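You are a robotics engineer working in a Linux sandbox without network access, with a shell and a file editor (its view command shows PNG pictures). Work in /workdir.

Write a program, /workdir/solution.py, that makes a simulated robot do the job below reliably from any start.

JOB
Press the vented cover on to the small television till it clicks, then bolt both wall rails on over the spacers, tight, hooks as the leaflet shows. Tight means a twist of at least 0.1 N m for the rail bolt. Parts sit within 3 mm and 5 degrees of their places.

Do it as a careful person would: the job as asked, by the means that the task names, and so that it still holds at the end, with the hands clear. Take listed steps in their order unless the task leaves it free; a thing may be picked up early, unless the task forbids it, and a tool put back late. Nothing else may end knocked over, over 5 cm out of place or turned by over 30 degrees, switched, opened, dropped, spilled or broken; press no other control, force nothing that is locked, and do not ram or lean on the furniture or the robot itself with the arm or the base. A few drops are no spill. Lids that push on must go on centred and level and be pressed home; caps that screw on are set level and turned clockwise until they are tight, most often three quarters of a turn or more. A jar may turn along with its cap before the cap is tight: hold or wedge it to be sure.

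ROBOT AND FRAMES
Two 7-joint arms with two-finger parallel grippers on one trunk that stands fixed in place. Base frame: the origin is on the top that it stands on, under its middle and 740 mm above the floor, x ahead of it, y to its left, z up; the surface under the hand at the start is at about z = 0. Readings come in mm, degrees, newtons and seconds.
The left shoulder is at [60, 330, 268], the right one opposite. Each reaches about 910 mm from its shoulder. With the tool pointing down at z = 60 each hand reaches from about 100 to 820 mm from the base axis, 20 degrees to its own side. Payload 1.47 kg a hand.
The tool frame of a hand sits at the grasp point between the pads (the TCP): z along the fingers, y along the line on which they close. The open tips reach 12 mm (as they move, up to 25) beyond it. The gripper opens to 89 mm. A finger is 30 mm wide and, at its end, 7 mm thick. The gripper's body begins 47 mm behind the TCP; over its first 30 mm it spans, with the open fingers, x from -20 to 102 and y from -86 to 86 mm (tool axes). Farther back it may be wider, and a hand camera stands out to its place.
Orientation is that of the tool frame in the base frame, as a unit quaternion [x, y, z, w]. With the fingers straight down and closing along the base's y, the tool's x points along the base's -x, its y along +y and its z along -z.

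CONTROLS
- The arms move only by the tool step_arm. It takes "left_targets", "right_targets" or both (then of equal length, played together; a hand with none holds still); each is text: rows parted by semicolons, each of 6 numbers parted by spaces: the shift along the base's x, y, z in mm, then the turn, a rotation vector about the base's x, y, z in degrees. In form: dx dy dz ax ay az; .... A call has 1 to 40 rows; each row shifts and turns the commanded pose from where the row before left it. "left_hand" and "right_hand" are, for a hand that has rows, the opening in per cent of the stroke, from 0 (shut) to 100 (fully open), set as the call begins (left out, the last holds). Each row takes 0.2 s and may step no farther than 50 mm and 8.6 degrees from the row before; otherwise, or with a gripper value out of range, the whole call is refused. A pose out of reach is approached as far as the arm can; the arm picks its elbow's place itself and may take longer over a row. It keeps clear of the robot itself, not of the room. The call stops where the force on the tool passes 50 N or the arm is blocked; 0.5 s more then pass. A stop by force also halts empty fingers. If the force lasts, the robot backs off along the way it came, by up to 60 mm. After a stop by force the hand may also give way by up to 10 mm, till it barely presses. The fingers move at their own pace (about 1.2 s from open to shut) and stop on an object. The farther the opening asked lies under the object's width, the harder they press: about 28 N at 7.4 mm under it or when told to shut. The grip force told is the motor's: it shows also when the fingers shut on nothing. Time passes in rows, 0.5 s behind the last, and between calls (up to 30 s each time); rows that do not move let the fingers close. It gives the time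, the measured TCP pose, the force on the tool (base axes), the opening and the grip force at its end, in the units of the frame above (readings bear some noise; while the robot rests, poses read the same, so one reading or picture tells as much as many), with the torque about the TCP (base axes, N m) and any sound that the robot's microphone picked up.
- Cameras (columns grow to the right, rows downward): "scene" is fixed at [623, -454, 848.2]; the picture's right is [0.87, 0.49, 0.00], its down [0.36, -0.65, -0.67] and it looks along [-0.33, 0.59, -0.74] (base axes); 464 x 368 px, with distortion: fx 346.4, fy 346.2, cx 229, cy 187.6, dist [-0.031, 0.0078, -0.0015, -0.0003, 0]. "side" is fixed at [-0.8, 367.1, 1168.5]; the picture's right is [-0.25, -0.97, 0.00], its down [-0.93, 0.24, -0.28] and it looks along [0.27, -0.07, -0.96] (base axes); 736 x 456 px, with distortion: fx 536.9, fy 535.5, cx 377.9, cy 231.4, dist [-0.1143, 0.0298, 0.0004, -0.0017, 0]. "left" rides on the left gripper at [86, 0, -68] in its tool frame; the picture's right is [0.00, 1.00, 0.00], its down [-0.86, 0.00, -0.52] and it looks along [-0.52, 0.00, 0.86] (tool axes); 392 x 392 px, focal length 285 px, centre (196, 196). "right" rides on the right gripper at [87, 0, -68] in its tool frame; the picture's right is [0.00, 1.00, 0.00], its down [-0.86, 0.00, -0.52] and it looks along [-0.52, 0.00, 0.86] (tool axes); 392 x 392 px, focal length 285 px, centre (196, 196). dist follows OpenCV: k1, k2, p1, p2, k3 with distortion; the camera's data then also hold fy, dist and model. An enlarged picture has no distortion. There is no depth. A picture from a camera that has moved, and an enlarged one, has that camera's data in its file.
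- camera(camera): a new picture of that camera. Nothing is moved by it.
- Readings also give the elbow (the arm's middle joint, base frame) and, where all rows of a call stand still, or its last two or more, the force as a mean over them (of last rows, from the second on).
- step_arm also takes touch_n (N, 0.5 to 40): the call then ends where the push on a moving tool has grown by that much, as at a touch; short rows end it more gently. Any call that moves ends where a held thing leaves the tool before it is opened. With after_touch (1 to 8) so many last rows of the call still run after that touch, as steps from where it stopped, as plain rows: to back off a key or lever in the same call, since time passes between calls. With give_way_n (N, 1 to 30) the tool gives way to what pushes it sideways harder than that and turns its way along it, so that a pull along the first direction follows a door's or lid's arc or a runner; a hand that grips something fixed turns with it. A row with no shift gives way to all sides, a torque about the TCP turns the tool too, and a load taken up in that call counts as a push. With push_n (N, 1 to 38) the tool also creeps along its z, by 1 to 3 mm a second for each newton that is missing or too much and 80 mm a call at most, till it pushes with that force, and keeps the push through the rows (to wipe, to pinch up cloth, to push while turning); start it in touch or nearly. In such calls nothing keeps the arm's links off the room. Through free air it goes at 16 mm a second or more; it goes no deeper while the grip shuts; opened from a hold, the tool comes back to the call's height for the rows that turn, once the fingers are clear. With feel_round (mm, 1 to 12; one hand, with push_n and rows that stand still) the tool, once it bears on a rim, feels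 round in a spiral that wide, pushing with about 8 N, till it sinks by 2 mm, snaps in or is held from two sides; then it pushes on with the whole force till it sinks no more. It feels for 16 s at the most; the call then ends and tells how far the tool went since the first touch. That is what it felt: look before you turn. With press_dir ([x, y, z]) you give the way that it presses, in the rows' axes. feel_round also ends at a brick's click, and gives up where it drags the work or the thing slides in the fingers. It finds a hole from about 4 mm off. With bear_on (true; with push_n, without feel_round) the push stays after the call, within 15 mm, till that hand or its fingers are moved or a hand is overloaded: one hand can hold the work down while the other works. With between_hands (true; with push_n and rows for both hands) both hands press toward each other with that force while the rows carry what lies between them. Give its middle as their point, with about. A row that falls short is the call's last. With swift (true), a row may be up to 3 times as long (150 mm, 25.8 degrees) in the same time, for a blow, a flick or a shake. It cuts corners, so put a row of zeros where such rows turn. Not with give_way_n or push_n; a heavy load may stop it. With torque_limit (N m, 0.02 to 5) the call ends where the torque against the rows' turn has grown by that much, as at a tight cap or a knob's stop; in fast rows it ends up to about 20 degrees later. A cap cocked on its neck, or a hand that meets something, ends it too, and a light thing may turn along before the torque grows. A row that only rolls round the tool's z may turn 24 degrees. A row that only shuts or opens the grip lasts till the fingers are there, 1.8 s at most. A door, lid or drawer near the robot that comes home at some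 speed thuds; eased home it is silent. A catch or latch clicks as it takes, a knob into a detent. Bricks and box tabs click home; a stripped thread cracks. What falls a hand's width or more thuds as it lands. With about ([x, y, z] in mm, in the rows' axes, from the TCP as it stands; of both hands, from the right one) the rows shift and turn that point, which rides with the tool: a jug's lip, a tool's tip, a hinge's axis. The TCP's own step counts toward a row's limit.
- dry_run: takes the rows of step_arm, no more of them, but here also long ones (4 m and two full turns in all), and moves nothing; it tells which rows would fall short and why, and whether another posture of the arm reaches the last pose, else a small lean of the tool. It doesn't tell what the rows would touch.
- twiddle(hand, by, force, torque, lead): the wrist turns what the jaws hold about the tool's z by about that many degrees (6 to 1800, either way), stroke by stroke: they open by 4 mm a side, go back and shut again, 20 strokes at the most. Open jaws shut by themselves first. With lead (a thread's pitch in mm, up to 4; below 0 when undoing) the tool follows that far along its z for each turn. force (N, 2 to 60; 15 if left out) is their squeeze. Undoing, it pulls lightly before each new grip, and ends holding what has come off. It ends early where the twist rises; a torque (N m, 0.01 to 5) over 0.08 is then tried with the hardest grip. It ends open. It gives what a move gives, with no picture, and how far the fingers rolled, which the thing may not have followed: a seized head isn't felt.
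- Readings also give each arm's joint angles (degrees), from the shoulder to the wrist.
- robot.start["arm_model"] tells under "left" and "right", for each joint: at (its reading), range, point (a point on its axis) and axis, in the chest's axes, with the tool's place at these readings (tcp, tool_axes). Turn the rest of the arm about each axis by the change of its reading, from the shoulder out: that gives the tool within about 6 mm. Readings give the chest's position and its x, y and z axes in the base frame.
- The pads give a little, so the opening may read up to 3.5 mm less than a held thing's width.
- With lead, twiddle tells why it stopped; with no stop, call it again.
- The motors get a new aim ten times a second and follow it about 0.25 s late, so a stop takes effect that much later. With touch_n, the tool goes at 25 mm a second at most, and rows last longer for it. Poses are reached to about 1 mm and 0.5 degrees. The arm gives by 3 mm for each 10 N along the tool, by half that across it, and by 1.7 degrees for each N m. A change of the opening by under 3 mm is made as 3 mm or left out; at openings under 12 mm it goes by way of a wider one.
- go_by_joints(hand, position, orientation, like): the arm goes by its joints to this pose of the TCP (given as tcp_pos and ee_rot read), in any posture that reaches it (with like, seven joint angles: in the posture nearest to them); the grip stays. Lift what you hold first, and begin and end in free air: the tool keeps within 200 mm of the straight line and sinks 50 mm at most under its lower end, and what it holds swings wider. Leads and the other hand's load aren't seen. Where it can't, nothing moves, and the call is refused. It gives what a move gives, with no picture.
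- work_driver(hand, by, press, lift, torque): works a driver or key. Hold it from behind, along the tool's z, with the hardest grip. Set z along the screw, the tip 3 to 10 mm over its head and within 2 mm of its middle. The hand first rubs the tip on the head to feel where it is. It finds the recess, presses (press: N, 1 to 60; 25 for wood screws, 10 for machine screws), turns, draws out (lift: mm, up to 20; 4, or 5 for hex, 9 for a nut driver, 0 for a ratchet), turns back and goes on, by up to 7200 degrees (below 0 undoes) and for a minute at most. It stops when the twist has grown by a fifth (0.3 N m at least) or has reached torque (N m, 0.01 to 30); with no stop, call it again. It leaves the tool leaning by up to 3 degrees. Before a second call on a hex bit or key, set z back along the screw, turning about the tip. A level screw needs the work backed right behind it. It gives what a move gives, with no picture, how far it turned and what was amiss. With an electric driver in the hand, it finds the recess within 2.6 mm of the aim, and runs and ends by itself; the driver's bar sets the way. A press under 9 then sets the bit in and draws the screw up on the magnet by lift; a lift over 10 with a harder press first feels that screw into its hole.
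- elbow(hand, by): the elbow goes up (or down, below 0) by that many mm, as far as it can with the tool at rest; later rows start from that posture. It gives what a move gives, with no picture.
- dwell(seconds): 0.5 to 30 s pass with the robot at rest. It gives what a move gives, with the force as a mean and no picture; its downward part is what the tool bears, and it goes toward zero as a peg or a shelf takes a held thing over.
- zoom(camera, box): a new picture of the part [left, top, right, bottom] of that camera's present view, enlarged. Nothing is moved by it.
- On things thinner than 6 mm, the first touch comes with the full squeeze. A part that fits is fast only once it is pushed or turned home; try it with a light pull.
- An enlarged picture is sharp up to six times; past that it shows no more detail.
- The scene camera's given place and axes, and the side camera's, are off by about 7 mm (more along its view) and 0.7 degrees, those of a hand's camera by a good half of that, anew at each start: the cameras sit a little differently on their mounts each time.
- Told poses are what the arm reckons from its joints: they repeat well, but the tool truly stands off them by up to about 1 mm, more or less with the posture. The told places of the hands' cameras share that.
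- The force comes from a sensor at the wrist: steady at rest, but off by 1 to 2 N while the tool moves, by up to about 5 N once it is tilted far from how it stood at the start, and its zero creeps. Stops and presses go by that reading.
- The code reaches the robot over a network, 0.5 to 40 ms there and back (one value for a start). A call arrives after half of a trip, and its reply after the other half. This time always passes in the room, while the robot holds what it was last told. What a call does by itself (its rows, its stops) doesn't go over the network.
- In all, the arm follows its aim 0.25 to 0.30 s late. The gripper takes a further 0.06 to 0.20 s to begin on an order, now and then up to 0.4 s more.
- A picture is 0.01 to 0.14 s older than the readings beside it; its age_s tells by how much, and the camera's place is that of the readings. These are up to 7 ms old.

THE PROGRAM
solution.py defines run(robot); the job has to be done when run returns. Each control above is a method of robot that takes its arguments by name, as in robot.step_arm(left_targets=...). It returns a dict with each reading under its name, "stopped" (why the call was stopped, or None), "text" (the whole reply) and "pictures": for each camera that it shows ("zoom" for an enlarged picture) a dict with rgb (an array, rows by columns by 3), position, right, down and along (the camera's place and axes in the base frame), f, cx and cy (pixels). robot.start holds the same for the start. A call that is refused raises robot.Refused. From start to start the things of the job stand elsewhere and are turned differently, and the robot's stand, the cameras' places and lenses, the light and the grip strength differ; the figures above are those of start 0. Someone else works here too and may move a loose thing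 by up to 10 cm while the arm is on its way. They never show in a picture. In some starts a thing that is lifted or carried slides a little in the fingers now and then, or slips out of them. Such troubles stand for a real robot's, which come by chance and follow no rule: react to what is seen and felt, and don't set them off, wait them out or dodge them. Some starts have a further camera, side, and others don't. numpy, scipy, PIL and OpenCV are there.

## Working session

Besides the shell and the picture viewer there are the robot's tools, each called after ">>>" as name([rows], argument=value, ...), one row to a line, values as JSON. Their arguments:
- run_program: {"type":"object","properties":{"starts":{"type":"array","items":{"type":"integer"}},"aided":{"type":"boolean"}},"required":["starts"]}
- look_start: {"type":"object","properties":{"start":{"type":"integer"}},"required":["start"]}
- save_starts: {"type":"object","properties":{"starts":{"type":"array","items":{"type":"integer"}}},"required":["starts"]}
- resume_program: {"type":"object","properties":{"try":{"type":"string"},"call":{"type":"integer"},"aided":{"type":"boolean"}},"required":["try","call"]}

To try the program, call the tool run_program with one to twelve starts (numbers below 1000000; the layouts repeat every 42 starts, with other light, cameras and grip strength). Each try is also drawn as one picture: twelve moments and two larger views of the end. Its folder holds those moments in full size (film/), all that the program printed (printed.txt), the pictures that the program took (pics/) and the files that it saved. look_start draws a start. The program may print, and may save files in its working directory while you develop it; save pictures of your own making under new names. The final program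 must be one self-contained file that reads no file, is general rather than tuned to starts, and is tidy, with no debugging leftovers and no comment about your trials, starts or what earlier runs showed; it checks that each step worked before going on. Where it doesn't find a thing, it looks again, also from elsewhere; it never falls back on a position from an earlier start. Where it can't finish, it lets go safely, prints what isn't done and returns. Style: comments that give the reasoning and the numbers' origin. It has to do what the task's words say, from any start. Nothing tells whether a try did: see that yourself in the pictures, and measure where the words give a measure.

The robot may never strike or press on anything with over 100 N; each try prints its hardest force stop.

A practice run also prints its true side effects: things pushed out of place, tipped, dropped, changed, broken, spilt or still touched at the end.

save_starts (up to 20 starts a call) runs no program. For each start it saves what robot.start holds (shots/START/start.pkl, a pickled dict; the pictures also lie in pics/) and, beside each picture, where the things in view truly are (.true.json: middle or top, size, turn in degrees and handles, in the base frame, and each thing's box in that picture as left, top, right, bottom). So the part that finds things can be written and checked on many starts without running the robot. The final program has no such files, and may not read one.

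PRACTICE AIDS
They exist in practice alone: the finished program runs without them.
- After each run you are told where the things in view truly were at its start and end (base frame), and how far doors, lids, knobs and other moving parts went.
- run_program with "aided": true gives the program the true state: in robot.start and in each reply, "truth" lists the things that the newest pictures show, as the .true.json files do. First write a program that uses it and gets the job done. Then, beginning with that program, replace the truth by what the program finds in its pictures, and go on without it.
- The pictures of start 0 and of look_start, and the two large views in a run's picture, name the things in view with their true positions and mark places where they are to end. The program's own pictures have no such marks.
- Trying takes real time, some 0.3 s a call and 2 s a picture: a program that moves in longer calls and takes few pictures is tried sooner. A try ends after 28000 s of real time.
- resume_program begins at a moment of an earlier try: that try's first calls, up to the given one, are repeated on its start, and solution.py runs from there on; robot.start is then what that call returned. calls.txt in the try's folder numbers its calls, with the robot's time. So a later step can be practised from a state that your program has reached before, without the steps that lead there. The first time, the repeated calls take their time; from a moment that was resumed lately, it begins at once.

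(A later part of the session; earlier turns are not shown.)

```bash
cd /workdir && cat src/p2_arm.py
```

```text
# ----------------------------------------------------------------------------------- the things

# Each kind as solids (x, y, half length, half width, rounding, bottom, top) in its own frame, whose
# origin is the middle of its underside. x runs from the cover's label to its vents, along a rail
# to its hook and along the blocks. The driver's origin is its tip.
SHAPES = {
    "cover": [(0, 0, 80, 85, 0, 0, 23), (5, 0, 35, 18, 0, 23, 39)],
    "spacer": [(0, 0, 0, 0, 8, 0, 14)],
    "rail": [(0, 0, 100, 16.9, 0, 0, 2), (0, -16, 99.9, 1, 0, 0.1, 12), (0, 16, 99.9, 1, 0, 0.1, 12),
             (90, 0, 10, 15, 0, 24, 26), (99, 0, 0.9, 14.9, 0, 1, 25)],
    "bolt": [(0, 0, 0, 0, 3, 0, 22), (0, 0, 0, 0, 5.5, 22, 26)],
    "driver": [(0, 0, 21, 21, 0, 90, 220), (0, 0, 8, 34, 0, 95, 110), (0, 0, 0, 0, 4, 0, 90)],
    "tool block": [(0, 0, 53, 35, 0, 0, 70)],
    "bolt block": [(0, 0, 68, 15, 0, 0, 18)],
}
BOSS_TOP = 55.0
BOSSES = np.array([[-50, -50, 0], [50, -50, 0], [-50, 50, 0], [50, 50, 0]], float)
DRIVER_TOP = 226.0      # as it stands in its block, its tip 6 mm over the bench
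TRANSIT_GAP = 20.0


@dataclass(eq=False)
class Thing:
    kind: str
    pose: Pose
    shape: list = None
    fitted: bool = False

    def __post_init__(self):
        self.shape = self.shape or SHAPES[self.kind]

    def solids(self, count=24):
        """The corners of each of its convex solids, in its own frame."""
        a = (np.arange(count) + 0.5) * 2 * np.pi / count
        round_ = np.c_[np.cos(a), np.sin(a)]
        return [np.unique([(*p, z) for p in np.sign(round_) * (length, width) + rounding * round_ + (x, y)
                           for z in (bottom, top)], axis=0)
                for x, y, length, width, rounding, bottom, top in self.shape]

    def points(self):
        """Its corners and the points half way between them, close enough to test for a collision."""
        return np.concatenate([np.unique((s[:, None] + s).reshape(-1, 3) / 2, axis=0) for s in self.solids(4)])

    def middle(self):
        return self.pose([0, 0, max(solid[-1] for solid in self.shape) / 2])

    def prisms(self):
        if self.pose.tilt > 20:
            corners = self.pose(np.concatenate(self.solids()))
            return [prism(self.middle(), 0, 0, 0, corners[:, 2].max(), norm((corners - self.middle())[:, :2]).max())]
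        return [prism(self.pose([x, y, 0]), self.pose.yaw, length, width, self.pose.p[2] + top, rounding)
                for x, y, length, width, rounding, _, top in self.shape]


class Room:
    """What the arms have to keep clear of."""

    def __init__(self):
        self.tv = None      # on the table under the middle of the bosses, x toward the set's top
        self.things = []
        self.surveyed = False
        # The mast between the arms leans back from a clamp at the origin and carries a camera.
        self.mast = np.array([(-0.25 * (z - 120), 0, z, 25) for z in range(120, 760, 40)]
                             + [(-150, 0, 800, 110)])

    def furniture(self):
        prisms = [prism((0, 0), 0, 0, 0, 130, 50)]
        if self.tv is None:     # the driver or the leaflet could be anywhere ahead
            return prisms + [prism((600, 0), 0, 200, 900, 270)]
        # (x, y, half depth, half width, top) from the set: its mat, itself, its bay, the leaflet
        # leaning back in four steps, the wall behind the bench and the shelf to its left.
        boxes = [(7, 0, 148, 230, 10), (7, 0, 136, 217, 36), (0, 0, 85, 90, BOSS_TOP)]
        boxes += [(210 + 48 * i, 0, 26, 215, 67 * (i + 1)) for i in range(4)]
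        boxes += [(500, 0, 100, 2000, 2000), (-400, 940, 410, 250, 2000)]
        return prisms + [prism(self.tv([x, y, 0]), self.tv.yaw, a, b, top) for x, y, a, b, top in boxes]

    def on_bench(self, points, margin=0.0):
        """Which of these points are over the bench top, which is 1210 mm wide, the set midway."""
        x, y, _ = np.moveaxis(self.tv.inverse()(points), -1, 0)
        return (abs(y) < 605 - margin) & (x < 360 - margin) & (points[..., 0] > -40 + margin)

    def prisms(self, ignore=()):
        prisms = self.furniture() + [p for t in self.things if t not in ignore for p in t.prisms()]
        if self.tv and not self.surveyed:   # the driver could stand anywhere beside the set
            prisms += [prism(self.tv([200, side * 450, 0]), self.tv.yaw, 160, 180, 230) for side in (-1, 1)]
        return prisms


# ------------------------------------------------------------------------------------- the arms

class Link:
    """Passes calls to the robot and keeps its newest readings."""

    def __init__(self, robot):
        self.robot = robot
        self.readings = dict(robot.start)

    def __call__(self, control, **arguments):
        try:
            reply = getattr(self.robot, control)(**arguments)
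        except self.robot.Refused as refusal:
            raise Trouble(f"{control} was refused: {refusal}") from refusal
        self.readings.update(reply)
        return reply


class Arm:
    def __init__(self, link, side, room):
        self.link, self.side, self.room = link, side, room
        self.chain = Chain(link.robot.start, side)
        self.base = self.chain.shoulder * [1, 1, 0]
        self.other = None
        self.aim = self.pose            # the commanded pose, from which rows count
        self.camera_error = np.zeros(6)
        self.calibrated = False
        self.held = None                # the thing in the fingers
        self.grip = None                # and its pose in the tool frame
        self.width = None               # the opening with which it was taken
        self.parked = False

    def read(self, name):
        return np.array(self.link.readings[f"{self.side}_{name}"], float)

    @property
    def pose(self):
        return Pose(self.read("tcp_pos"), Rotation.from_quat(self.read("ee_rot")).as_matrix())

    @property
    def q(self):
        return self.read("joint angles")

    @property
    def opening(self):
        return float(self.read("opening"))

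    # Clearance and routes

    def column(self):
        return [prism(self.base, 0, 0, 0, 14, 64), prism(self.base, 0, 0, 0, 230, 47)]

    def body(self):
        """The whole arm as balls, where it is now."""
        centres, radii = self.chain.balls(self.q, hand_balls(self.opening)[32:])
        return np.c_[centres[0], radii + 25]

    def gaps(self, q, opening=None, ignore=(), snug=False, with_other=True):
        """For each posture the least gap between arm, hand or load and anything else.

        With `snug` the hand is at work: its load may touch, and the fingers' gaps count sixfold.
        """
        hand = hand_balls(self.opening if opening is None else opening)
        if self.held and not snug:
            corners = self.grip(self.held.points())
            hand = np.r_[hand, np.c_[corners, np.zeros(len(corners))]]
        centres, radii = self.chain.balls(q, hand)
        prisms = self.room.prisms([self.held, *ignore]) + self.other.column()
        gap = prism_gaps(centres, prisms)
        # The robot refuses ways that come near the other shoulder and the arm folded over it.
        far = np.r_[self.room.mast, [(*(self.other.chain.shoulder + z * UP), 170) for z in (0, 120, 240)]]
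        far = np.r_[far, self.other.body()] if with_other else far
        gap[:, 32:] = np.minimum(gap[:, 32:], ball_gaps(centres[:, 32:], far))
        gap[:, 32:] = np.minimum(gap[:, 32:], centres[:, 32:, 2])
        own = np.minimum(prism_gaps(centres[:, :-6], self.column()),
                         norm(centres[:, :-6] - self.chain.shoulder) - 80)
        gap[:, :-6] = np.minimum(gap[:, :-6], own)
        gap -= radii
        gap[:, :32] *= 6 if snug else 1
        return gap.min(1)

    def postures(self, p, R, swivels=(0, -50, 50), **clearance):
        """The best posture for each pose and its cost, which is infinite where there is none."""
        best, costs = np.zeros((len(p), 7)), np.full(len(p), np.inf)
        for swivel in swivels:
            todo = np.flatnonzero(costs > 1.0)
            if not len(todo):
                break
            q, reached = self.chain.postures(p[todo], R[todo], swivel)
            todo, q = todo[reached], q[reached]
            if len(todo):
                gap = self.gaps(q, with_other=False, **clearance)
                cost = np.where(gap > 6, self.chain.strain(q) + np.maximum(0, 30 - gap) / 10, np.inf)
                better = cost < costs[todo]
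                best[todo[better]], costs[todo[better]] = q[better], cost[better]
        return best, costs

    def is_free(self, start, end, need):
        steps = int(abs(end - start).max() / 2.5) + 2
        return self.gaps(np.linspace(start, end, steps)).min() >= need

    def route(self, goal):
        """Postures that lead to `goal`, by way of raised ones where the straight way is not free."""
        ends = np.array([self.q, goal])
        needs = np.minimum(TRANSIT_GAP, self.gaps(ends) - 2)
        if self.is_free(*ends, needs.min()):
            return [goal]
        tcp, axes, _, _ = self.chain.forward(ends)
        end, rise, pull = grid([0, 1], [50, 120, 220], [0, 0.3, -0.4])
        raised = tcp[end] + rise[:, None] * UP + pull[:, None] * (self.base - tcp[end]) * [1, 1, 0]
        near, near_ok = self.chain.solve(raised, axes[end], ends[end])
        share, j2, j4 = grid(np.linspace(0, 1, 4), [-45, -20, 5], [100, 125, 145])
        between = ends[0] + share[:, None] * (ends[1] - ends[0])
        between[:, 1:6] = np.c_[j2, 0 * j2, j4, 0 * j2, 180 - j4 - j2]   # fingers down
        nodes = np.r_[near[near_ok], between]
        nodes = np.r_[ends, nodes[self.gaps(nodes) > TRANSIT_GAP]]
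        needs = np.r_[needs, np.full(len(nodes) - 2, TRANSIT_GAP)]
        lengths = norm((nodes[:, None] - nodes) * [1, 1.5, 1, 1, 0.6, 0.6, 0.2]) + 20
        lengths[0, 1] = lengths[1, 0] = np.inf
        free = set()
        for _ in range(300):
            distance, before = dijkstra(lengths, indices=1, return_predecessors=True)
            if np.isinf(distance[0]):
                break
            path = [0]
            while path[-1] != 1:
                path.append(before[path[-1]])
            for a, b in zip(path, path[1:]):
                if (a, b) not in free and not self.is_free(nodes[a], nodes[b], min(needs[[a, b]])):
                    lengths[a, b] = lengths[b, a] = np.inf
                    break
                free.add((a, b))
            else:
                return list(nodes[path[1:]])
        raise Trouble(f"the {self.side} arm has no free way")

    # Moves

    def travel(self, goal):
        """Go to a posture through free air, in pieces short enough to stay on the checked line."""
        self.parked = False
        for waypoint in self.route(goal):
            pieces = int(abs(waypoint - self.q)[:6].max() / 60) + 1
            for q in np.linspace(self.q, waypoint, pieces + 1)[1:]:
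                pose = self.chain.pose(q)
                reply = self.link("go_by_joints", hand=self.side, position=pose.p.tolist(), like=q.tolist(),
                                  orientation=Rotation.from_matrix(pose.R).as_quat().tolist())
                self.aim = self.pose if reply["stopped"] else pose
                if reply["stopped"]:
                    raise Trouble(f"the {self.side} arm was stopped: {reply['stopped']}")

    def step(self, rows, opening=None, **options):
        """Play rows of step_arm and keep track of the commanded pose."""
        self.parked = False
        options[f"{self.side}_targets"] = ";".join(" ".join(f"{v:.3f}" for v in row) for row in rows)
        if opening is not None:
            options[f"{self.side}_hand"] = float(np.clip(100 * opening / STROKE, 0, 100))
        reply = self.link("step_arm", **options)
        total = np.sum(rows, 0)
        self.aim = Pose(self.aim.p + total[:3], nudge(total).R @ self.aim.R)
        if reply["stopped"] or "push_n" in options or norm(self.aim.p - self.pose.p) > 15:
            self.aim = self.pose
        return reply

    def move(self, target, stride=35.0, **options):
        """Go straight to a pose, by `stride` mm a row at most, and come to rest there."""
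        whole = np.r_[target.p - self.aim.p, turn_between(self.aim.R, target.R)]
        count = int(min(38, max(norm(whole[:3]) / stride, norm(whole[3:]) / 8) + 1))
        return self.step([whole / count] * count + [np.zeros(6)], **options)

    def settle(self, target):
        """Go to a pose and trim what friction in the joints leaves, which is up to 0.7 mm."""
        self.move(target)
        for _ in range(3):
            miss = target.p - self.pose.p
            if norm(miss[:2]) < 0.4 or abs(miss[2]) > 2:
                break
            self.step([[*(0.8 * miss), 0, 0, 0], np.zeros(6)])

    def rise(self, height, **options):
        return self.move(self.aim.shifted(height * UP), **options)

    def set_opening(self, opening):
        return self.step([np.zeros(6)], opening)

    def park(self):
        """Fold the arm up high, turned as far from the middle of the bench as the shelf allows."""
        if self.parked:
            return
        turns = np.array([75.0, 50, 25, 0]) * np.sign(self.base[1])
        if self.room.tv is None and self.side == "left":
            turns = turns[-1:]      # the shelf's place is not known yet
        q, costs = self.postures(self.base + spin(UP, turns) @ [250, 0, 450], down(turns + 180), [0])
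        self.travel(q[np.argmin(costs - abs(turns) / 100)])
        self.parked = True

    # Pictures

    def camera(self, tool=None):
        """The camera's pose (x right, y down, z along its view) for a tool pose."""
        return (tool or self.pose) * Pose(CAMERA_PLACE, CAMERA_AXES) * nudge(self.camera_error)

    def picture(self, box):
        data = self.link("zoom", camera=self.side, box=[int(v) for v in box])["pictures"]["zoom"]
        # The picture's axes are told to more digits than the tool's quaternion.
        u, _, vt = np.linalg.svd(np.array([data["right"], data["down"], data["along"]]).T @ CAMERA_AXES.T)
        tool = Pose(self.read("tcp_pos"), u @ vt)
        centre = np.array([data["cx"], data["cy"]]) - 0.5       # told for pixel corners
        return Shot(data["rgb"].astype(np.float32), data["f"], centre, tool, self.camera(tool))

    def look(self, target, width):
        """An enlarged picture of about `width` mm round a point."""
        x, y, depth = self.camera().inverse()(target)
        half = int(np.clip(FOCAL * width / depth / 2, 33, PICTURE / 2))     # sharp up to six times
        corner = np.clip(np.round(FOCAL * np.array([x, y]) / depth + PICTURE / 2 - half), 0, PICTURE - 2 * half)
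        return self.picture([*corner, *(corner + 2 * half)])

    def panorama(self):
        """The whole view at twice the resolution, put together from its quarters."""
        half = PICTURE // 2
        shots = [self.picture([x, y, x + half, y + half]) for y in (0, half) for x in (0, half)]
        # Each quarter has an exposure of its own, so match them along their seams.
        a, b, c, d = (shot.rgb for shot in shots)
        upper = np.hstack([a, b * a[:, -2:].sum() / b[:, :2].sum()])
        lower = np.hstack([c, d * c[:, -2:].sum() / d[:, :2].sum()])
        return replace(shots[0], rgb=np.vstack([upper, lower * upper[-2:].sum() / lower[:2].sum()]))


def viewpoints(target, distance, yaw, pitch):
    """Tool places and axes from which the camera looks at a point."""
    R = down(yaw, pitch)
    return target - R @ CAMERA_PLACE - (R @ CAMERA_AXES[:, 2]) * np.asarray(distance)[..., None], R
```

```bash
cd /workdir && cat src/p3_vis.py
```

```text
# --------------------------------------------------------------------------------------- vision

PICTURE = 392
FOCAL = 284.6


@dataclass
class Shot:
    rgb: np.ndarray
    f: float
    centre: np.ndarray
    tool: Pose
    camera: Pose

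    def project(self, points):
        v = (points - self.camera.p) @ self.camera.R
        return self.f * v[..., :2] / np.maximum(v[..., 2:], 1e-3) + self.centre

    def on_plane(self, pixels, z):
        """Where the rays through these pixels meet the level plane at height z."""
        flat = (np.asarray(pixels, float) - self.centre) / self.f
        rays = np.concatenate([flat, np.ones_like(flat[..., :1])], -1) @ self.camera.R.T
        return self.camera.p + rays * ((z - self.camera.p[2]) / np.minimum(rays[..., 2:], -1e-3))

    def pixel_size(self, points):
        return norm(points - self.camera.p) / self.f

    def shows(self, points, border=3):
        pixels = self.project(points)
        return ((pixels > border) & (pixels < len(self.rgb) - 1 - border)).all(-1)

    def sample(self, pixels, image=None):
        """The picture's values at these pixels, NaN outside it."""
        image = self.rgb if image is None else image
        return cv2.remap(image, np.clip(pixels, -9, 9999).astype(np.float32), None, cv2.INTER_LINEAR,
                         borderValue=(np.nan,) * 3)

    def plan(self, frame, half, cell, image=None):
        """The level plane of `frame` as seen from straight above, and each cell's place."""
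        steps = np.arange(-half, half + cell / 2, cell)
        places = frame(np.stack(np.meshgrid(steps, steps, [0.0], indexing="ij"), -1)[:, :, 0])
        return self.sample(self.project(places), image), places


# An outline is an array of edge points: place, tangent and polarity. Tangents run anticlockwise
# round a patch that is lighter (+1) or darker (-1) than its surroundings, or just different (0).

def circle(radius, centre, polarity, count=40, arc=(0, 360)):
    a = np.radians(np.linspace(*arc, count, endpoint=False))
    c, s = np.cos(a), np.sin(a)
    return np.c_[radius * np.c_[c, s, 0 * a] + centre, -s, c, 0 * a, np.full(count, polarity)]


def line(start, end, polarity, count=12):
    along = np.subtract(end, start) / norm(np.subtract(end, start))
    return np.c_[np.linspace(start, end, count), np.tile([*along, polarity], (count, 1))]


def oblong(x, half_x, half_y, z, polarity, spacing=3.0):
    """The sides of a rectangle on the x axis, without its corners, which may be rounded."""
    corners = np.array([(x + i * half_x, j * half_y, z) for i, j in ((1, -1), (1, 1), (-1, 1), (-1, -1))])
    return np.concatenate([line(0.8 * a + 0.2 * b, 0.2 * a + 0.8 * b, polarity, int(0.6 * norm(b - a) / spacing) + 2)
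                           for a, b in zip(corners, np.roll(corners, -1, 0))])


def moved(outline, pose):
    return np.c_[pose(outline[:, :3]), outline[:, 3:6] @ pose.R.T, outline[:, 6]]


def pierced(outline, eye, depth):
    """The rim of a hole as seen from `eye`: where its wall shows, the lower edge bounds the view."""
    inward = np.cross(UP, outline[:, 3:6])
    outline = outline.copy()
    outline[:, 2] -= depth * (((eye - outline[:, :3]) * inward).sum(-1) > 0)
    return outline


def normals_in(shot, points, tangents):
    """Pixels of outline points and the outward normals there."""
    pixels = shot.project(points)
    along = shot.project(points + 0.1 * tangents) - pixels
    return pixels, along[..., ::-1] * [-1, 1] / (norm(along)[..., None] + 1e-9)


def contrast(shot, image, pixels, across, polarity):
    """The step in an image from outside to inside, zero where the picture ends."""
    step = shot.sample(pixels - across, image) - shot.sample(pixels + across, image)
    return np.nan_to_num(np.where(polarity == 0, norm(step) / 1.7, polarity * step.mean(-1)))


def search(shot, outline, start, spans, grain):
    """Try all shifts and turns within `spans`, `grain` mm apart; gives the one with the clearest edges."""
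    steps = grain * np.repeat([1, np.degrees(1 / norm(outline[:, :3]).max())], 3)
    moves = np.column_stack(grid(*(np.linspace(-span, span, 2 * int(np.ceil(span / step)) + 1)
                                   for span, step in zip(spans, steps))))
    band = max(1.5, 0.8 * grain / shot.pixel_size(start.p))
    image = np.log(cv2.GaussianBlur(shot.rgb, (0, 0), band / 2) + 10)
    scores = []
    for some in np.array_split(moves, len(moves) // 3000 + 1):
        R = (start.R @ nudge(some.T).R).mT
        pixels, normals = normals_in(shot, outline[:, :3] @ R + start(some[:, None, :3]), outline[:, 3:6] @ R)
        # Many faint edges count for more than a few glaring ones.
        scores.append(np.tanh(contrast(shot, image, pixels, band * normals, outline[:, 6]) / 0.2).mean(1))
    return moves[np.argmax(np.concatenate(scores) - 0.03 * norm(moves / np.maximum(spans, 1e-9)))]


def find_edges(shot, image, outline, reach):
    """Look `reach` mm to both sides of each outline point for the clearest edge.

    Gives the pixels found, the normals there, and which points found an edge.
    """
    pixels, normals = normals_in(shot, outline[:, :3], outline[:, 3:6])
    offsets = np.maximum(reach / shot.pixel_size(outline[:, :3]), 2.5)[:, None] * np.linspace(-1, 1, 41)
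    line_up = pixels[:, None] + offsets[..., None] * normals[:, None]
    step = contrast(shot, image, line_up, 1.5 * normals[:, None], outline[:, 6:])
    best = (step * (1 - 0.5 * np.linspace(-1, 1, 41) ** 2))[:, 1:-1].argmax(1) + 1
    rows = np.arange(len(best))
    before, peak, after = (step[rows, best + k] for k in (-1, 0, 1))
    between = np.clip(0.5 * (after - before) / np.maximum(2 * peak - before - after, 1e-6), -1, 1)
    found = pixels + (offsets[rows, best] + between * (offsets[:, 1] - offsets[:, 0]))[:, None] * normals
    return found, normals, peak > 2 + 0.04 * shot.sample(found[None], image)[0].mean(-1)    # over the grain


def fit(shot, outline, start, spans, grain):
    """Move an outline on to a picture's edges; gives its pose and the share of points that agree.

    `spans` tells how far each of the shifts and turns in the outline's own frame may be off.
    One more unknown takes up the blur, which makes light patches grow.
    """
    image = cv2.GaussianBlur(shot.rgb, (0, 0), 1.0)
    size = shot.pixel_size(start(outline[:, :3]))
    scales = np.r_[spans, 0.15]
    free = scales > 0

    def unpack(x):
        full = np.zeros(7)
        full[free] = x * scales[free]
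        return start * nudge(full), full[6]

    def misses(x):
        pose, growth = unpack(x)
        across = ((shot.project(pose(outline[:, :3])) - pixels) * normals).sum(-1)
        return across * size + growth * outline[:, 6]

    x = np.r_[search(shot, outline, start, spans, grain), 0][free] / scales[free]
    for reach in grain * np.array([1.5, 0.9, 0.6]):
        pixels, normals, clear = find_edges(shot, image, moved(outline, unpack(x)[0]), reach)
        scale = max(reach / 4, size.mean())
        x = least_squares(lambda x: np.r_[misses(x)[clear] / scale, x], x, loss="cauchy", max_nfev=12).x
    pose = unpack(x)[0]
    agree = clear & (abs(misses(x)) < np.maximum(0.35 * grain, 1.2 * size))
    return pose, float(agree.sum() / max(shot.shows(pose(outline[:, :3])).sum(), len(outline) / 2))


def radii(half, cell):
    steps = np.arange(-half, half + cell / 2, cell)
    return np.hypot(steps[:, None], steps)


def mean_over(image, mask):
    return cv2.filter2D(image, -1, mask.astype(np.float32) / mask.sum(), borderType=cv2.BORDER_REPLICATE)


def ring_scores(shot, frame, half, bore, radius, cell=0.7):
    """For each place round `frame`: how much lighter a ring is there than its bore and its rim."""
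    view, places = shot.plan(frame, half, cell)
    light = np.log(np.nan_to_num(view[..., :2].mean(-1), nan=60.0) + 10)
    r = radii(cell * np.ceil((radius + 3) / cell), cell)
    ring = mean_over(light, (r > bore + 0.6) & (r < radius - 0.6))
    inner, outer = mean_over(light, r < bore - 0.6), mean_over(light, (r > radius + 0.6) & (r < radius + 3))
    return np.minimum(ring - inner, 2 * (ring - outer)), places


def find_square(scores, places, yaws):
    """The best set of four scores 100 mm apart, as the bosses are; gives its frame and mean score."""
    cell = norm(places[1, 0] - places[0, 0])
    ahead = bearing(places[1, 0] - places[0, 0])
    scores = ndimage.maximum_filter(np.clip(scores, 0, 0.6), 3) + 0.05 * scores
    best = (-np.inf, None)
    for yaw in yaws:
        offsets = np.round(BOSSES @ spin(UP, yaw).T / cell).astype(int)[:, :2]
        total = sum(ndimage.shift(scores, -offset, order=0) for offset in offsets) / 4
        at = np.unravel_index(total.argmax(), total.shape)
        if total[at] > best[0]:
            best = (total[at], level(*places[at], ahead + yaw))
    return best[1], best[0]


def find_board(shot):
    """The middle of the green circuit board in the set's open bay, or None."""
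    view, places = shot.plan(level(350, 0, 45), 420, 3)
    red, green, blue = np.moveaxis(np.nan_to_num(view), -1, 0)
    share = ndimage.uniform_filter(((green > 1.2 * red + 3) & (green > blue)).astype(float), 27)
    if share.max() < 0.25:      # it is 62 by 125 mm and fills over half of this 81 mm window
        return None
    patches = ndimage.label(share > 0.6 * share.max())[0]
    return places[patches == patches.flat[share.argmax()]].mean(0)


BOSS = np.r_[circle(8.25, 0, 1), circle(2.6, 0, -1, 20)]


def calibrate(sightings, tv):
    """Fit the camera's mounting error and the bosses' place to (shot, boss, pixel) sightings."""
    def misses(x):
        bosses = (tv * level(x[6], x[7], BOSS_TOP + x[8], x[9]))(BOSSES)
        errors = []
        for shot, boss, pixel in sightings:
            shot.camera = shot.tool * Pose(CAMERA_PLACE, CAMERA_AXES) * nudge(x)
            errors.append((shot.project(bosses[boss]) - pixel) * shot.pixel_size(bosses[boss]))
        # The mount is said to be off by about 4 mm and 0.4 degrees; the bosses' height is known.
        return np.r_[np.ravel(errors), 0.2 * x[:6] / [4, 4, 4, 0.4, 0.4, 0.4], 0.2 * x[8] / 0.3]

    result = least_squares(misses, np.zeros(10), loss="soft_l1", f_scale=0.3)
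    x = result.x
    return x[:6], tv * level(x[6], x[7], 0, x[9]), float(np.sqrt(np.mean(result.fun**2)))
```

```bash
cd /workdir && cat src/p4_bench.py src/dev.py
```

```text
# ----------------------------------------------------------------------- finding loose things

def hulls(shot, thing):
    """The outline of each solid of a thing as this camera sees it: (own corners, pixels)."""
    for solid in thing.solids():
        pixels = shot.project(thing.pose(solid)).astype(np.float32)
        order = cv2.convexHull(pixels, clockwise=True, returnPoints=False)[:, 0]
        yield solid[order], pixels[order]


def stencil(shot, thing):
    mask = np.zeros(shot.rgb.shape[:2], np.uint8)
    for _, pixels in hulls(shot, thing):
        cv2.fillConvexPoly(mask, np.round(np.clip(pixels, -2000, 3000) * 8).astype(np.int32), 1, shift=3)
    return mask > 0


def silhouette(shot, thing, spacing):
    """The outline of a thing against the bench, as a light patch."""
    parts = list(hulls(shot, thing))
    edges = []
    for corners, own in parts:
        for start, end in zip(corners, np.roll(corners, -1, 0)):
            inset = (end - start) / (2 * (count := int(norm(end - start) / spacing) + 1))
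            for edge in line(start + inset, end - inset * 0.99, 1, count):
                pixel = shot.project(thing.pose(edge[:3])).tolist()
                if all(other is own or cv2.pointPolygonTest(other, pixel, False) < 0 for _, other in parts):
                    edges.append(edge)
    return np.array(edges)


def rail_slots(polarity):
    return np.concatenate([oblong(x, half, 3.7, 1.5, polarity) for x, half in ((-50, 6), (0, 20), (50, 6))])


def centroid(mask):
    return np.argwhere(mask).mean(0)[::-1]


def lying(kind, yaw):
    """The pose of a toppled spacer or bolt at the origin, its top end toward `yaw`."""
    tilt, height = {"spacer": (90.0, 8.0), "bolt": (83.5, 3.0)}[kind]   # a bolt rests on head and tip
    return level(0, 0, height, yaw) * nudge([0, 0, 0, 0, tilt, 0])


class BenchView:
    """A picture of the bench, in which parts are told from the wood by their colour.

    Wood has log(red / blue) of about 0.6, in shadow too; black, white and steel parts lie some
    0.4 under that whatever the camera's colour cast. `strange` is 0 on wood and 1 on such parts.
    """

    def __init__(self, shot, room):
        self.shot, self.room = shot, room
        self.logs = np.log(cv2.GaussianBlur(shot.rgb, (0, 0), 1.0) + 6)
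        warmth = self.logs[..., 0] - self.logs[..., 2]
        self.ground = shot.on_plane(np.moveaxis(np.indices(warmth.shape)[::-1], 0, -1), 0)
        bench = room.on_bench(self.ground)
        usual = np.clip(np.percentile(warmth[bench], 85), 0.4, 0.9) if bench.any() else 0.6
        wood = (bench & (abs(warmth - usual) < 0.25)).astype(np.float32)
        # The varnish pales where a lamp is mirrored in it, so compare with the wood close by.
        window = (len(warmth) // 5,) * 2
        nearby = (cv2.blur(warmth * wood, window) + 0.02 * (usual - 0.05)) / (cv2.blur(wood, window) + 0.02)
        self.strange = np.clip((nearby - warmth) / 0.38, 0, 1).astype(np.float32)
        yellow = 2 * self.logs[..., 1] - self.logs[..., 0] - self.logs[..., 2]
        self.yellow = (yellow - np.median(yellow[wood > 0] if wood.any() else 0)) * (self.strange < 0.5)

    def is_gone(self, thing):
        """True where bare wood shows in the place of a thing."""
        if thing.kind not in ("cover", "spacer", "rail", "bolt", "other") or not self.shot.shows(thing.middle(), 12):
            return False
        mask = stencil(self.shot, thing)
        return mask.any() and self.strange[mask].mean() < 0.25

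    def refine(self, thing, reach):
        """Fit a thing's outline, leaving it on the bench; gives the pose and how well it agrees."""
        small = thing.kind in ("spacer", "bolt")
        shot = replace(self.shot, rgb=np.dstack([60 * self.strange] * 3))
        frame = level(*thing.middle()[:2])
        own = frame.inverse() * thing.pose
        outline = silhouette(shot, thing, 1.5 if small else 5)
        if thing.kind == "rail":    # wood shows through the slots
            outline = np.r_[outline, rail_slots(-1)]
        outline[:, :3], outline[:, 3:6] = own(outline[:, :3]), outline[:, 3:6] @ own.R.T
        turn = 0 if small and thing.pose.tilt < 20 else 10
        pose, agreement = fit(shot, outline, frame, [reach, reach, 0, 0, 0, turn], reach, slack=0.5 if small else 1.5)
        return pose * own, agreement / max(shot.shows(thing.pose(own.inverse()(outline[:, :3]))).mean(), 0.5)

    def rectangles(self, image, length, width, least, turns):
        """Places where a rectangle is higher in `image` than a band round it, the best first."""
        cell = 3.0
        middle = self.shot.on_plane([len(image) / 2] * 2, 12)
        half = cell * int(min(520, 0.9 * norm(middle - self.shot.camera.p)) / cell)
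        view, places = self.shot.plan(level(*middle), half, cell, image.astype(np.float32))
        known = np.isfinite(view)
        steps = np.arange(-42, 43) * cell
        best, best_yaw = np.zeros(view.shape), np.zeros(view.shape)
        for yaw in np.arange(0, turns, 3):
            c, s = np.cos(np.radians(yaw)), np.sin(np.radians(yaw))
            out = np.maximum(abs(steps[:, None] * c + steps * s) - length / 2, abs(steps * c - steps[:, None] * s) - width / 2)
            score = (mean_over(np.where(known, view, 0), out < -2)
                     - mean_over(np.where(known, view, 0.5 * least), (out > 3) & (out < 12)))
            best_yaw[score > best], best = yaw, np.maximum(best, score)
        best *= self.room.on_bench(places) & (prism_gaps(places, self.room.furniture()) > 0)
        while best.max() > least:
            at = np.unravel_index(best.argmax(), best.shape)
            yield level(*places[at][:2], 0, best_yaw[at])
            u, v, _ = np.moveaxis(level(*places[at], best_yaw[at]).inverse()(places), -1, 0)
            best[(abs(u) < length) & (abs(v) < width)] = 0

    def lightness(self, pose, x, z, half):
        """The mean log brightness of a small level patch of a thing."""
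        view, _ = self.shot.plan(pose * level(x, 0, z), half, 1.0, self.logs)
        return view.mean() if np.isfinite(view).all() else np.nan

    def covers(self):
        """The cover; of its four possible turns the right one has the pale label at x = -58."""
        for pose in self.rectangles(self.strange, 165, 165, 0.55, 90):
            turns = [pose * level(0, 0, 0, yaw) for yaw in (0, 90, 180, 270)]
            labels = np.array([self.lightness(turn, -56, 23, 8) for turn in turns])
            if np.isfinite(labels).all() and labels.max() > np.sort(labels)[-2] + 0.15:
                pose, agreement = self.refine(Thing("cover", turns[labels.argmax()]), 14)
                if agreement > 0.55:
                    yield Thing("cover", pose)

    def rails(self):
        """The rails; the end with the steel hook is the lighter one."""
        for pose in self.rectangles(self.strange, 200, 36, 0.55, 180):
            turns = [pose, pose * level(0, 0, 0, 180)]
            hooks = np.array([self.lightness(turn, 90, 26, 5) for turn in turns])
            if abs(hooks[0] - hooks[1]) > 0.2:
                pose, agreement = self.refine(Thing("rail", turns[hooks.argmax()]), 9)
                if agreement > 0.55:
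                    yield Thing("rail", pose)

    def bolt_blocks(self):
        """The bolts' wooden block: yellower than the bench, with four dark holes 34 mm apart."""
        for pose in self.rectangles(self.yellow, 134, 30, 0.03, 180):
            light, _ = self.shot.plan(pose * level(0, 0, 18), 70, 1.0, self.logs[..., 0])
            r = radii(7, 1.0)
            pits = np.nan_to_num(ndimage.minimum_filter(light, footprint=(r > 5.5) & (r < 7)) - light)
            if sum(pits[i:i + 17, 64:77].max() > 0.25 for i in (11, 45, 79, 113)) >= 3:
                yield Thing("bolt block", pose)

    def drivers(self):
        """The electric driver, by the white cross on its blue top, and the block it stands in."""
        blue = (self.logs[..., 2] - self.logs[..., 0] > 0.55) & (self.logs[..., 2] - self.logs[..., 1] > 0.33)
        marks, _ = ndimage.label(ndimage.binary_fill_holes(blue) & ~blue)
        for mark in np.flatnonzero(np.bincount(marks.ravel())[1:] > 20) + 1:
            points = self.shot.on_plane(np.argwhere(marks == mark)[:, ::-1], DRIVER_TOP)
            middle = points.mean(0)
            arms = (points - middle) @ [1, 1j, 0]
            fourfold = (arms**4).sum() / (abs(arms) ** 4).sum()
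            round_it = self.shot.sample(self.shot.project(middle + circle(14, 0, 0)[None, :, :3]), blue.astype(np.float32))
            if 4 < abs(arms).max() < 11 and abs(fourfold) > 0.3 and round_it.mean() > 0.9:
                # The block's long side faces the one who works here.
                yaw = wrap(np.degrees(np.angle(fourfold)) / 4, 90) + 90
                yield Thing("driver", level(*middle[:2], DRIVER_TOP - 220, yaw))

    def patches(self):
        """Strange patches with wood all round them: (mask, middle, area in square mm)."""
        labels, _ = ndimage.label(self.strange > 0.5)
        rim = np.r_[labels[0], labels[-1], labels[:, 0], labels[:, -1]]
        for label in np.setdiff1d(np.flatnonzero(np.bincount(labels.ravel()) > 25), np.r_[0, rim]):
            mask = ndimage.binary_fill_holes(labels == label)
            middle = self.shot.on_plane(centroid(mask), 12)
            if self.room.on_bench(middle, 5) and prism_gaps(middle, self.room.furniture()) > 0:
                yield mask, middle, mask.sum() * self.shot.pixel_size(middle) ** 2

    def identify(self, mask):
        """The spacer or bolt, standing or lying, whose silhouette covers a patch best, and how well."""
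        guesses = [Thing(kind, level(0, 0)) for kind in ("spacer", "bolt")]
        guesses += [Thing("spacer", lying("spacer", yaw)) for yaw in range(0, 180, 10)]
        guesses += [Thing("bolt", lying("bolt", yaw)) for yaw in range(0, 360, 10)]
        aim, scores = centroid(mask), []
        for guess in guesses:
            z = guess.middle()[2]
            guess.pose = guess.pose.shifted(self.shot.on_plane(aim, z) - guess.middle())
            guess.pose = guess.pose.shifted(self.shot.on_plane(aim, z) - self.shot.on_plane(centroid(stencil(self.shot, guess)), z))
            drawn = stencil(self.shot, guess)
            # Things stand until they are upset, and seen from afar a spacer looks alike either way.
            scores.append((drawn & mask).sum() / (drawn | mask).sum() + 0.03 * (guess.pose.tilt < 20))
        return guesses[np.argmax(scores)], max(scores)

    def things(self):
        """All that is recognised here; what else lies clear of the rest is an obstacle."""
        found = [*self.covers(), *self.rails(), *self.bolt_blocks(), *self.drivers()]
        taken = np.zeros(self.strange.shape, bool)
        for thing in found + [t for t in self.room.things if t.kind in ("driver", "tool block")]:
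            taken |= stencil(self.shot, thing)
        for mask, middle, area in self.patches():
            if taken[mask].mean() > 0.2 or area < 60:
                continue
            thing, overlap = self.identify(mask) if area < 520 else (None, 0)
            if overlap < 0.72:
                points = self.shot.on_plane(np.argwhere(mask)[:, ::-1], 12)[:, :2]
                (x, y), (length, width), yaw = cv2.minAreaRect(points.astype(np.float32))
                if max(length, width) > 260 or min(length, width) > 60:
                    continue
                thing = Thing("other", level(x, y, 0, yaw), [(0, 0, length / 2, width / 2, 0, 0, 32)])
            found.append(thing)
        return found




# ===== development only: record every call for offline replay
import pickle, time, traceback
class Rec:
    def __init__(s, robot):
        s._r = robot; s.start = robot.start; s.Refused = robot.Refused; s.log = []
    def __getattr__(s, name):
        def call(**kw):
            try:
                r = getattr(s._r, name)(**kw)
            except s._r.Refused as e:
                s.log.append((name, kw, str(e))); raise
            keep = dict(r); keep['pictures'] = {k: dict(p, rgb=cv2.imencode('.png', p['rgb'])[1]) for k, p in r.get('pictures', {}).items()}
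            s.log.append((name, kw, keep))
            return r
        return call
_run = run
def run(robot):
    global REC
    REC = rec = Rec(robot); t0 = time.process_time()
    try:
        _run(rec)
    except Exception:
        print(traceback.format_exc()[-1500:])
    finally:
        pickle.dump((robot.start, rec.log), open('rec.pkl', 'wb'))
        print('calls', len(rec.log), 'cpu', round(time.process_time() - t0))
def note(*a):
    open('notes.txt', 'a').write(' '.join(str(x) for x in (len(REC.log), *a)).replace('\n', ' ') + '\n')
    if str(a[0]).startswith('TROUBLE'): print(len(REC.log), *a)
NAMES = {'spacer': 'rail spacer', 'bolt': 'rail bolt', 'rail': 'short wall rail', 'cover': 'vented cover', 'driver': 'electric cross screwdriver'}
def peek(arm):
    """aided runs only: log the true pose of the held thing against the believed one"""
    if 'truth' not in REC.start: return
    if arm is None or arm.held is None:
        T = REC._r.camera(camera='scene')['truth']; T = T['things'] if isinstance(T, dict) else T
        note('truth', [(t['name'][-8:], t['centre'], t['yaw'], t.get('tilt')) for t in T]); return
    T = REC._r.camera(camera=arm.side)['truth']; T = T['things'] if isinstance(T, dict) else T
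    k = arm.held.kind; pose = arm.pose * arm.grip
    mid = pose([0, 0, {'spacer': 7, 'bolt': 13, 'rail': 13, 'cover': 19.5, 'driver': 153}[k]])
    c = [t for t in T if t['name'] == NAMES[k]]
    if not c: note('peek', k, 'unseen'); return
    t = min(c, key=lambda t: norm(t['centre'] - mid))
    note('peek', k, 'off(tool)', ((t['centre'] - mid) @ arm.pose.R).round(1), 'tilt', t.get('tilt'), round(pose.tilt, 1), 'yaw', round(wrap(t['yaw'] - pose.yaw, 90)) if k in ('rail', 'cover', 'driver') else '')
```

```bash
cd /workdir && sed -n 1,300p src/p5_job.py
```

```text
# -------------------------------------------------------------------------------------- the job

NEEDED = {"cover": 1, "spacer": 4, "rail": 2, "bolt": 4, "driver": 1}
# Height of each part's underside once it is in its place; a bolt first rests on its thread, 5 mm high.
SEAT = {"cover": 36.5, "spacer": BOSS_TOP, "rail": 69.0, "bolt": 54.0}


def note(*a):
    pass


def peek(*a):
    pass


@dataclass
class Grasp:
    arm: Arm
    thing: Thing
    tool: Pose          # in the thing's frame
    width: float
    opening: float
    q: np.ndarray = None


def grips(thing):
    """The ways to take a thing: (tool pose in its frame, width held, opening, cost).

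    The fingers close level, but may lean about that line where the hand has no room upright.
    """
    pitches = [0, 10, -10, 20, -20, 30, -30, 40, -40]
    # Turns of the hand, places along x, width, opening, and the height of the fingers' lowest
    # corner: as low as lets them stay clear of the cover or the rail once the part is in its place.
    ways = {
        "cover": [((0, 180), (0,), 36, 54, 25.0), ((90, 270), (5,), 70, 84, 25.0)],
        "spacer": [(range(0, 360, 15), (0,), 16, 28, 6.0)],
        "rail": [((0, 180), (0, -25, 25, -50), 34, 42, 2.0)],
        "bolt": [(range(0, 360, 15), (0,), 11, 24, 18.5)],
        # The red end of the direction bar, at +y, would hide the bit from the camera.
        "driver": [((0, 90, 180), (0,), 42, 64, 157.0)],
    }[thing.kind]
    for rank, (yaws, places, width, opening, low) in enumerate(ways):
        for yaw, x, pitch in zip(*grid(yaws, places, pitches[:1] if thing.kind == "driver" else pitches)):
            R = down(yaw, pitch)
            # A leaning pad is a V that points down, so hold a small part close to its corner.
            inset = max(4, 15 - abs(pitch) / 2) if width < 20 else 15
            on_pad = [-np.sign(pitch) * (15 - inset), 0, finger_reach(width)]
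            height = low + inset * abs(np.sin(np.radians(pitch)))
            cost = rank + abs(x) / 25 + abs(pitch) / 8 + (pitch < 0) * abs(pitch) / 25
            yield Pose([x, 0, height] - R @ on_pad, R), width, opening, cost


def seat_options(kind, seat):
    """The poses that will do for a part; round ones have their x along the camera's view."""
    turns = {"spacer": range(0, 360, 30), "bolt": (0, 180), "driver": range(0, 360, 30)}.get(kind, (0,))
    return [seat * level(0, 0, 0, yaw) for yaw in turns]


def stack(poses):
    return np.array([pose.p for pose in poses]), np.array([pose.R for pose in poses])


class Job:
    def __init__(self, robot):
        self.link, self.room = Link(robot), Room()
        self.arms = [Arm(self.link, side, self.room) for side in ("right", "left")]
        self.arms[0].other, self.arms[1].other = self.arms[::-1]
        self.lookouts = None
        self.lost_at = None

    # Looking round

    def go(self, arm, q):
        arm.other.park()
        arm.travel(q)

    def view(self, arms, target, distance, turns=range(0, 360, 30), pitches=(20, 0)):
        """Point a camera at a place; `turns` count from the line from the arm's base to it."""
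        best = (np.inf, None, None)
        for arm in arms:
            turn, pitch = grid(turns, pitches)
            yaw = bearing(target - arm.base) + turn
            q, costs = arm.postures(*viewpoints(target, distance, yaw, pitch))
            costs += abs(pitch - pitches[0]) / 20 + abs(q - arm.q).max(1) / 200 + 2 * arm.parked
            if costs.min() < best[0]:
                best = (costs.min(), arm, q[costs.argmin()])
        if best[1] is None:
            raise Trouble("no camera can be brought there")
        self.go(*best[1:])
        return best[1]

    def find_tv(self):
        """Find the set by its circuit board and bosses, from high over the bench."""
        arm = self.arms[0]
        for y in (0, -150, 120):
            self.view([arm], np.array([350.0, y, 0]), 640, (150, 180, 210), (31, 20))
            board = find_board(arm.picture([0, 0, PICTURE, PICTURE]))
            if board is not None:
                frame = level(*board[:2], BOSS_TOP)
                # The set lies as in the leaflet's view from above, its foot toward the robot.
                square, score = find_square(*ring_scores(arm.look(frame.p, 230), frame, 110, 2.6, 8.25), range(-30, 31))
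                if score > 0.4:
                    self.room.tv = square * level(0, 0, -BOSS_TOP)
                    arm.other.parked = False
                    return
        raise Trouble("the television was not found")

    def calibrate(self, arm):
        """Look at the bosses from all round; the camera's mounting error is what makes the views agree."""
        top, shots = self.room.tv([0, 0, BOSS_TOP]), []
        for turn, pitch, distance, aside in [
                (330, 25, 250, 60), (280, 0, 190, 0), (240, 20, 280, -80), (180, -12, 200, 0),
                (180, 10, 260, 80), (130, 25, 200, 0), (90, -5, 260, -70), (30, 15, 200, 0)]:
            target = top + spin(UP, bearing(top - arm.base) + turn) @ [0, aside, 0]
            try:
                self.view([arm], target, distance, [turn], (pitch, pitch / 2, 0))
            except Trouble:
                continue
            shots.append(arm.look(top, 190))
        for reach in (4.0, 1.5):
            sightings = []
            for shot in shots:
                square = self.room.tv * level(0, 0, BOSS_TOP)
                if reach > 2:
                    square, _ = find_square(*ring_scores(shot, square, 85, 2.6, 8.25), range(-3, 4))
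                for i, boss in enumerate(BOSSES):
                    pose, agreement = fit(shot, BOSS, square * Pose(boss), [3, 3, 0, 0, 0, 0], reach)
                    if agreement > 0.6:
                        sightings.append((shot, i, shot.project(pose.p)))
            if len(sightings) < 14:
                raise Trouble(f"the {arm.side} camera does not see the bosses")
            arm.camera_error, self.room.tv, spread = calibrate(sightings, self.room.tv)
        note("cal", arm.side, len(sightings), round(spread, 2), "err", arm.camera_error.round(3).tolist(), "tv", np.r_[self.room.tv.p, self.room.tv.yaw].round(2).tolist())
        if spread > 1.0:    # the arm's own errors leave up to 0.4 mm
            raise Trouble(f"the {arm.side} camera's views do not agree")

    def loose(self, kind):
        return [t for t in self.room.things if t.kind == kind and not t.fitted]

    def scan(self, shot):
        """Bring the list of things up to date with a picture of the bench."""
        view, things = BenchView(shot, self.room), self.room.things
        held = [arm.held for arm in self.arms]
        things[:] = [t for t in things if t.fitted or t in held or not view.is_gone(t)]
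        for new in view.things():
            near = 12 if new.kind in ("spacer", "bolt") else 25
            same = [t for t in things if not t.fitted and t not in held and t.kind != "tool block"
                    and (t.kind == "driver") == (new.kind == "driver")
                    and norm((t.middle() - new.middle())[:2]) < (near if t.kind == new.kind else 12)]
            if new.kind == "other":
                known = [p for t in things for p in t.prisms()]
                if not known or prism_gaps(new.pose.p, known) > 8:
                    things.append(new)
            elif same:
                same[0].kind, same[0].pose, same[0].shape = new.kind, new.pose, new.shape
            else:
                if new.kind in ("driver", "cover", "bolt block"):      # there is but one
                    gone = (new.kind, "tool block") if new.kind == "driver" else (new.kind,)
                    things[:] = [t for t in things if t.kind not in gone or t.fitted or t in held]
                things.append(new)
                if new.kind == "driver":
                    things.append(Thing("tool block", new.pose * level(0, 0, -6)))
        return view

    def survey(self, enough, near=None):
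        """Look over the bench, each time at what is least seen, until `enough()`."""
        tv = self.room.tv
        cells = tv(np.c_[(*grid(range(-360, 360, 24), range(-600, 601, 24), [0.0]),)])
        standing = self.room.furniture()[:8] + self.arms[0].column() + self.arms[1].column()
        cells = cells[self.room.on_bench(cells) & (prism_gaps(cells + UP, standing) > 0)]
        weights = np.ones(len(cells)) if near is None else 0.03 + np.exp(-norm((cells - near)[:, :2]) / 90)
        lookouts = []
        for arm in self.arms:
            x, y, turn, height, pitch = grid(range(160, 560, 120), range(-420, 421, 140), (90, 180, 270), (400, 540), (31, 12))
            targets = np.c_[x, tv.p[1] + y, 0 * x]
            p, R = viewpoints(targets, height, bearing(targets - arm.base) + turn, pitch)
            q, costs = arm.postures(p, R, [0])
            for i in np.flatnonzero(costs < 3):
                u, v, depth = arm.camera(Pose(p[i], R[i])).inverse()(cells).T
                u, v = abs(u / depth), v / depth    # the view spans 0.69; open fingers hide its lower corners
                lookouts.append((arm, q[i], costs[i], (u < 0.6) & (abs(v) < 0.6) & ((v < 0.15) | (u < 0.3))))
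        for _ in range(14):
            if enough():
                return True
            gains = [weights[seen].sum() / (1 + 0.1 * cost + 0.5 * arm.parked + abs(q - arm.q).max() / 1000)
                     for arm, q, cost, seen in lookouts]
            arm, q, _, seen = lookouts.pop(int(np.argmax(gains)))
            try:
                self.go(arm, q)
            except Trouble as t:
                note("TROUBLE lookout", t)
                continue
            if arm.opening < 80:
                arm.set_opening(STROKE)
            view = self.scan(arm.panorama())
            bare = view.shot.sample(view.shot.project(cells[None]), view.strange)[0] < 0.5
            weights[seen] *= np.where(bare[seen], 0.15, 0.5)
            note("survey", arm.side, arm.pose.p.round(), {k: len(self.loose(k)) for k in (*NEEDED, "bolt block", "other")})
        return enough()

    # Taking things

    def plan_grasp(self, thing, seats):
        """The best way for either arm to take a thing such that it can also bring it to all `seats`."""
        options = list(grips(thing))
        best = (np.inf, None)
        for arm in self.arms:
            if norm(thing.pose.p - arm.base) > 850:
                continue
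            costs = np.array([option[3] for option in options]) + 0.7 * arm.parked
            hovers = np.zeros((len(options), 7))
            for opening in {option[2] for option in options}:
                index = np.flatnonzero([option[2] == opening for option in options])
                p, R = stack([thing.pose * options[i][0] for i in index])
                around = dict(opening=opening, ignore=[thing], snug=True)
                q, cost = arm.postures(p, R, **around)
                for back in np.array([0.3, 0.6, 1.0]) * HOVER[thing.kind]:
                    live = np.flatnonzero(np.isfinite(cost))
                    if len(live):
                        q[live], reached = arm.chain.solve(p[live] - back * R[live, :, 2], R[live], q[live])
                        cost[live[~reached | (arm.gaps(q[live], with_other=False, **around) < 6)]] = np.inf
                costs[index] += cost + arm.chain.strain(q) / 2
                hovers[index] = q
            onward = {}
            for i in np.argsort(costs):
                if costs[i] >= best[0]:
                    break
                tool, width, opening, _ = options[i]
                grip = held_as(thing.kind, tool.inverse())
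                key = tuple(np.r_[grip.p, grip.R[0]].round(1))
                if key not in onward:
                    onward[key] = max(self.plan_seat(arm, thing, grip, width, seat)[2] for seat in seats)
                if costs[i] + onward[key] < best[0]:
                    best = (costs[i] + onward[key], Grasp(arm, thing, tool, width, opening, hovers[i]))
        if best[1] is None:
            raise Trouble(f"no hand can take the {thing.kind} at {thing.pose.p.round()}")
        return best[1]

    def plan_seat(self, arm, thing, grip, width, seat):
        """The best of a part's allowed poses in a seat: (that pose, the posture over it, cost)."""
        options = seat_options(thing.kind, seat)
        extra = np.zeros(len(options))
        if thing.kind == "driver":      # at full stretch the bit may lean a little toward the arm
            axis = np.cross(UP, arm.base - seat.p * [1, 1, 0])
            leans = [0, 1.5, 3]
            extra = np.repeat(leans, len(options))
            options = [Pose(o.p, spin(axis / norm(axis), lean) @ o.R) for lean in leans for o in options]
        p, R = stack([option * grip.inverse() for option in options])
        around = dict(opening=width, ignore=[thing], snug=True)
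        q, costs = arm.postures(p, R, **around)
        q, reached = arm.chain.solve(p + OVER_SEAT[thing.kind] * UP, R, q)
        costs = np.where(reached, costs + extra + arm.chain.strain(q) / 2 + abs(q - arm.q)[:, 6] / 400, np.inf)
        return options[costs.argmin()], q[costs.argmin()], costs.min()

    def measure(self, arm, thing):
        """Measure a thing on the bench from close by; False if it is not where it was."""
        if thing.kind == "driver":
            found = list(BenchView(arm.look(thing.pose([0, 0, 220]), 90), self.room).drivers())
            pose, agreement = (found[0].pose, 1) if found else (None, 0)
        else:
            small = thing.kind in ("spacer", "bolt")
            view = BenchView(arm.look(thing.middle(), 60 if small else 260), self.room)
            pose, agreement = view.refine(thing, 4 if small else 6)
        note("measure", thing.kind, round(agreement, 2), None if pose is None else (pose.p - thing.pose.p).round(1))
        if agreement < 0.5 or norm(pose.p - thing.pose.p) > 6:
            return False
        thing.pose = pose
        return True

    def take(self, grasp):
        """Go to a thing, make sure of its place on the way down, grip it and lift it."""
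        arm, thing = grasp.arm, grasp.thing
        self.go(arm, grasp.q)
        planned = thing.pose
        if thing.kind != "driver":
            self.scan(arm.picture([0, 0, PICTURE, PICTURE]))
        if thing not in self.room.things or norm(thing.pose.p - planned.p) > 8 or not self.measure(arm, thing):
            if thing in self.room.things and thing.pose is planned:
                self.room.things.remove(thing)
            self.lost_at = planned.p
            raise Trouble(f"the {thing.kind} is not where it was")
        near = level(0, 0, -NEAR[thing.kind])
        arm.move(thing.pose * grasp.tool * near, opening=grasp.opening)
        if not self.measure(arm, thing):
            arm.move(arm.aim * level(0, 0, -60))
            raise Trouble(f"the {thing.kind} has been moved")
        tool = thing.pose * grasp.tool
        arm.settle(tool * near)
        if arm.move(Pose(tool.p + arm.aim.p - (tool * near).p, tool.R), touch_n=7)["stopped"]:
            arm.move(tool * level(0, 0, -HOVER[thing.kind]))
            raise Trouble(f"the fingers met something on the way to the {thing.kind}")
        arm.set_opening(0)
        note("grip", thing.kind, arm.side, arm.opening, (tool.p - arm.pose.p).round(1), round(180 - tool.tilt))
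        if not -4 < arm.opening - grasp.width < 2:      # the pads give by up to 3.5 mm
            arm.set_opening(grasp.opening)
            arm.move(tool * level(0, 0, -HOVER[thing.kind]))
            raise Trouble(f"the {thing.kind} is not between the fingers")
        arm.held, arm.width = thing, arm.opening
        arm.grip = held_as(thing.kind, Pose(arm.pose.p, tool.R).inverse() * thing.pose)
        self.in_hand(arm)
```

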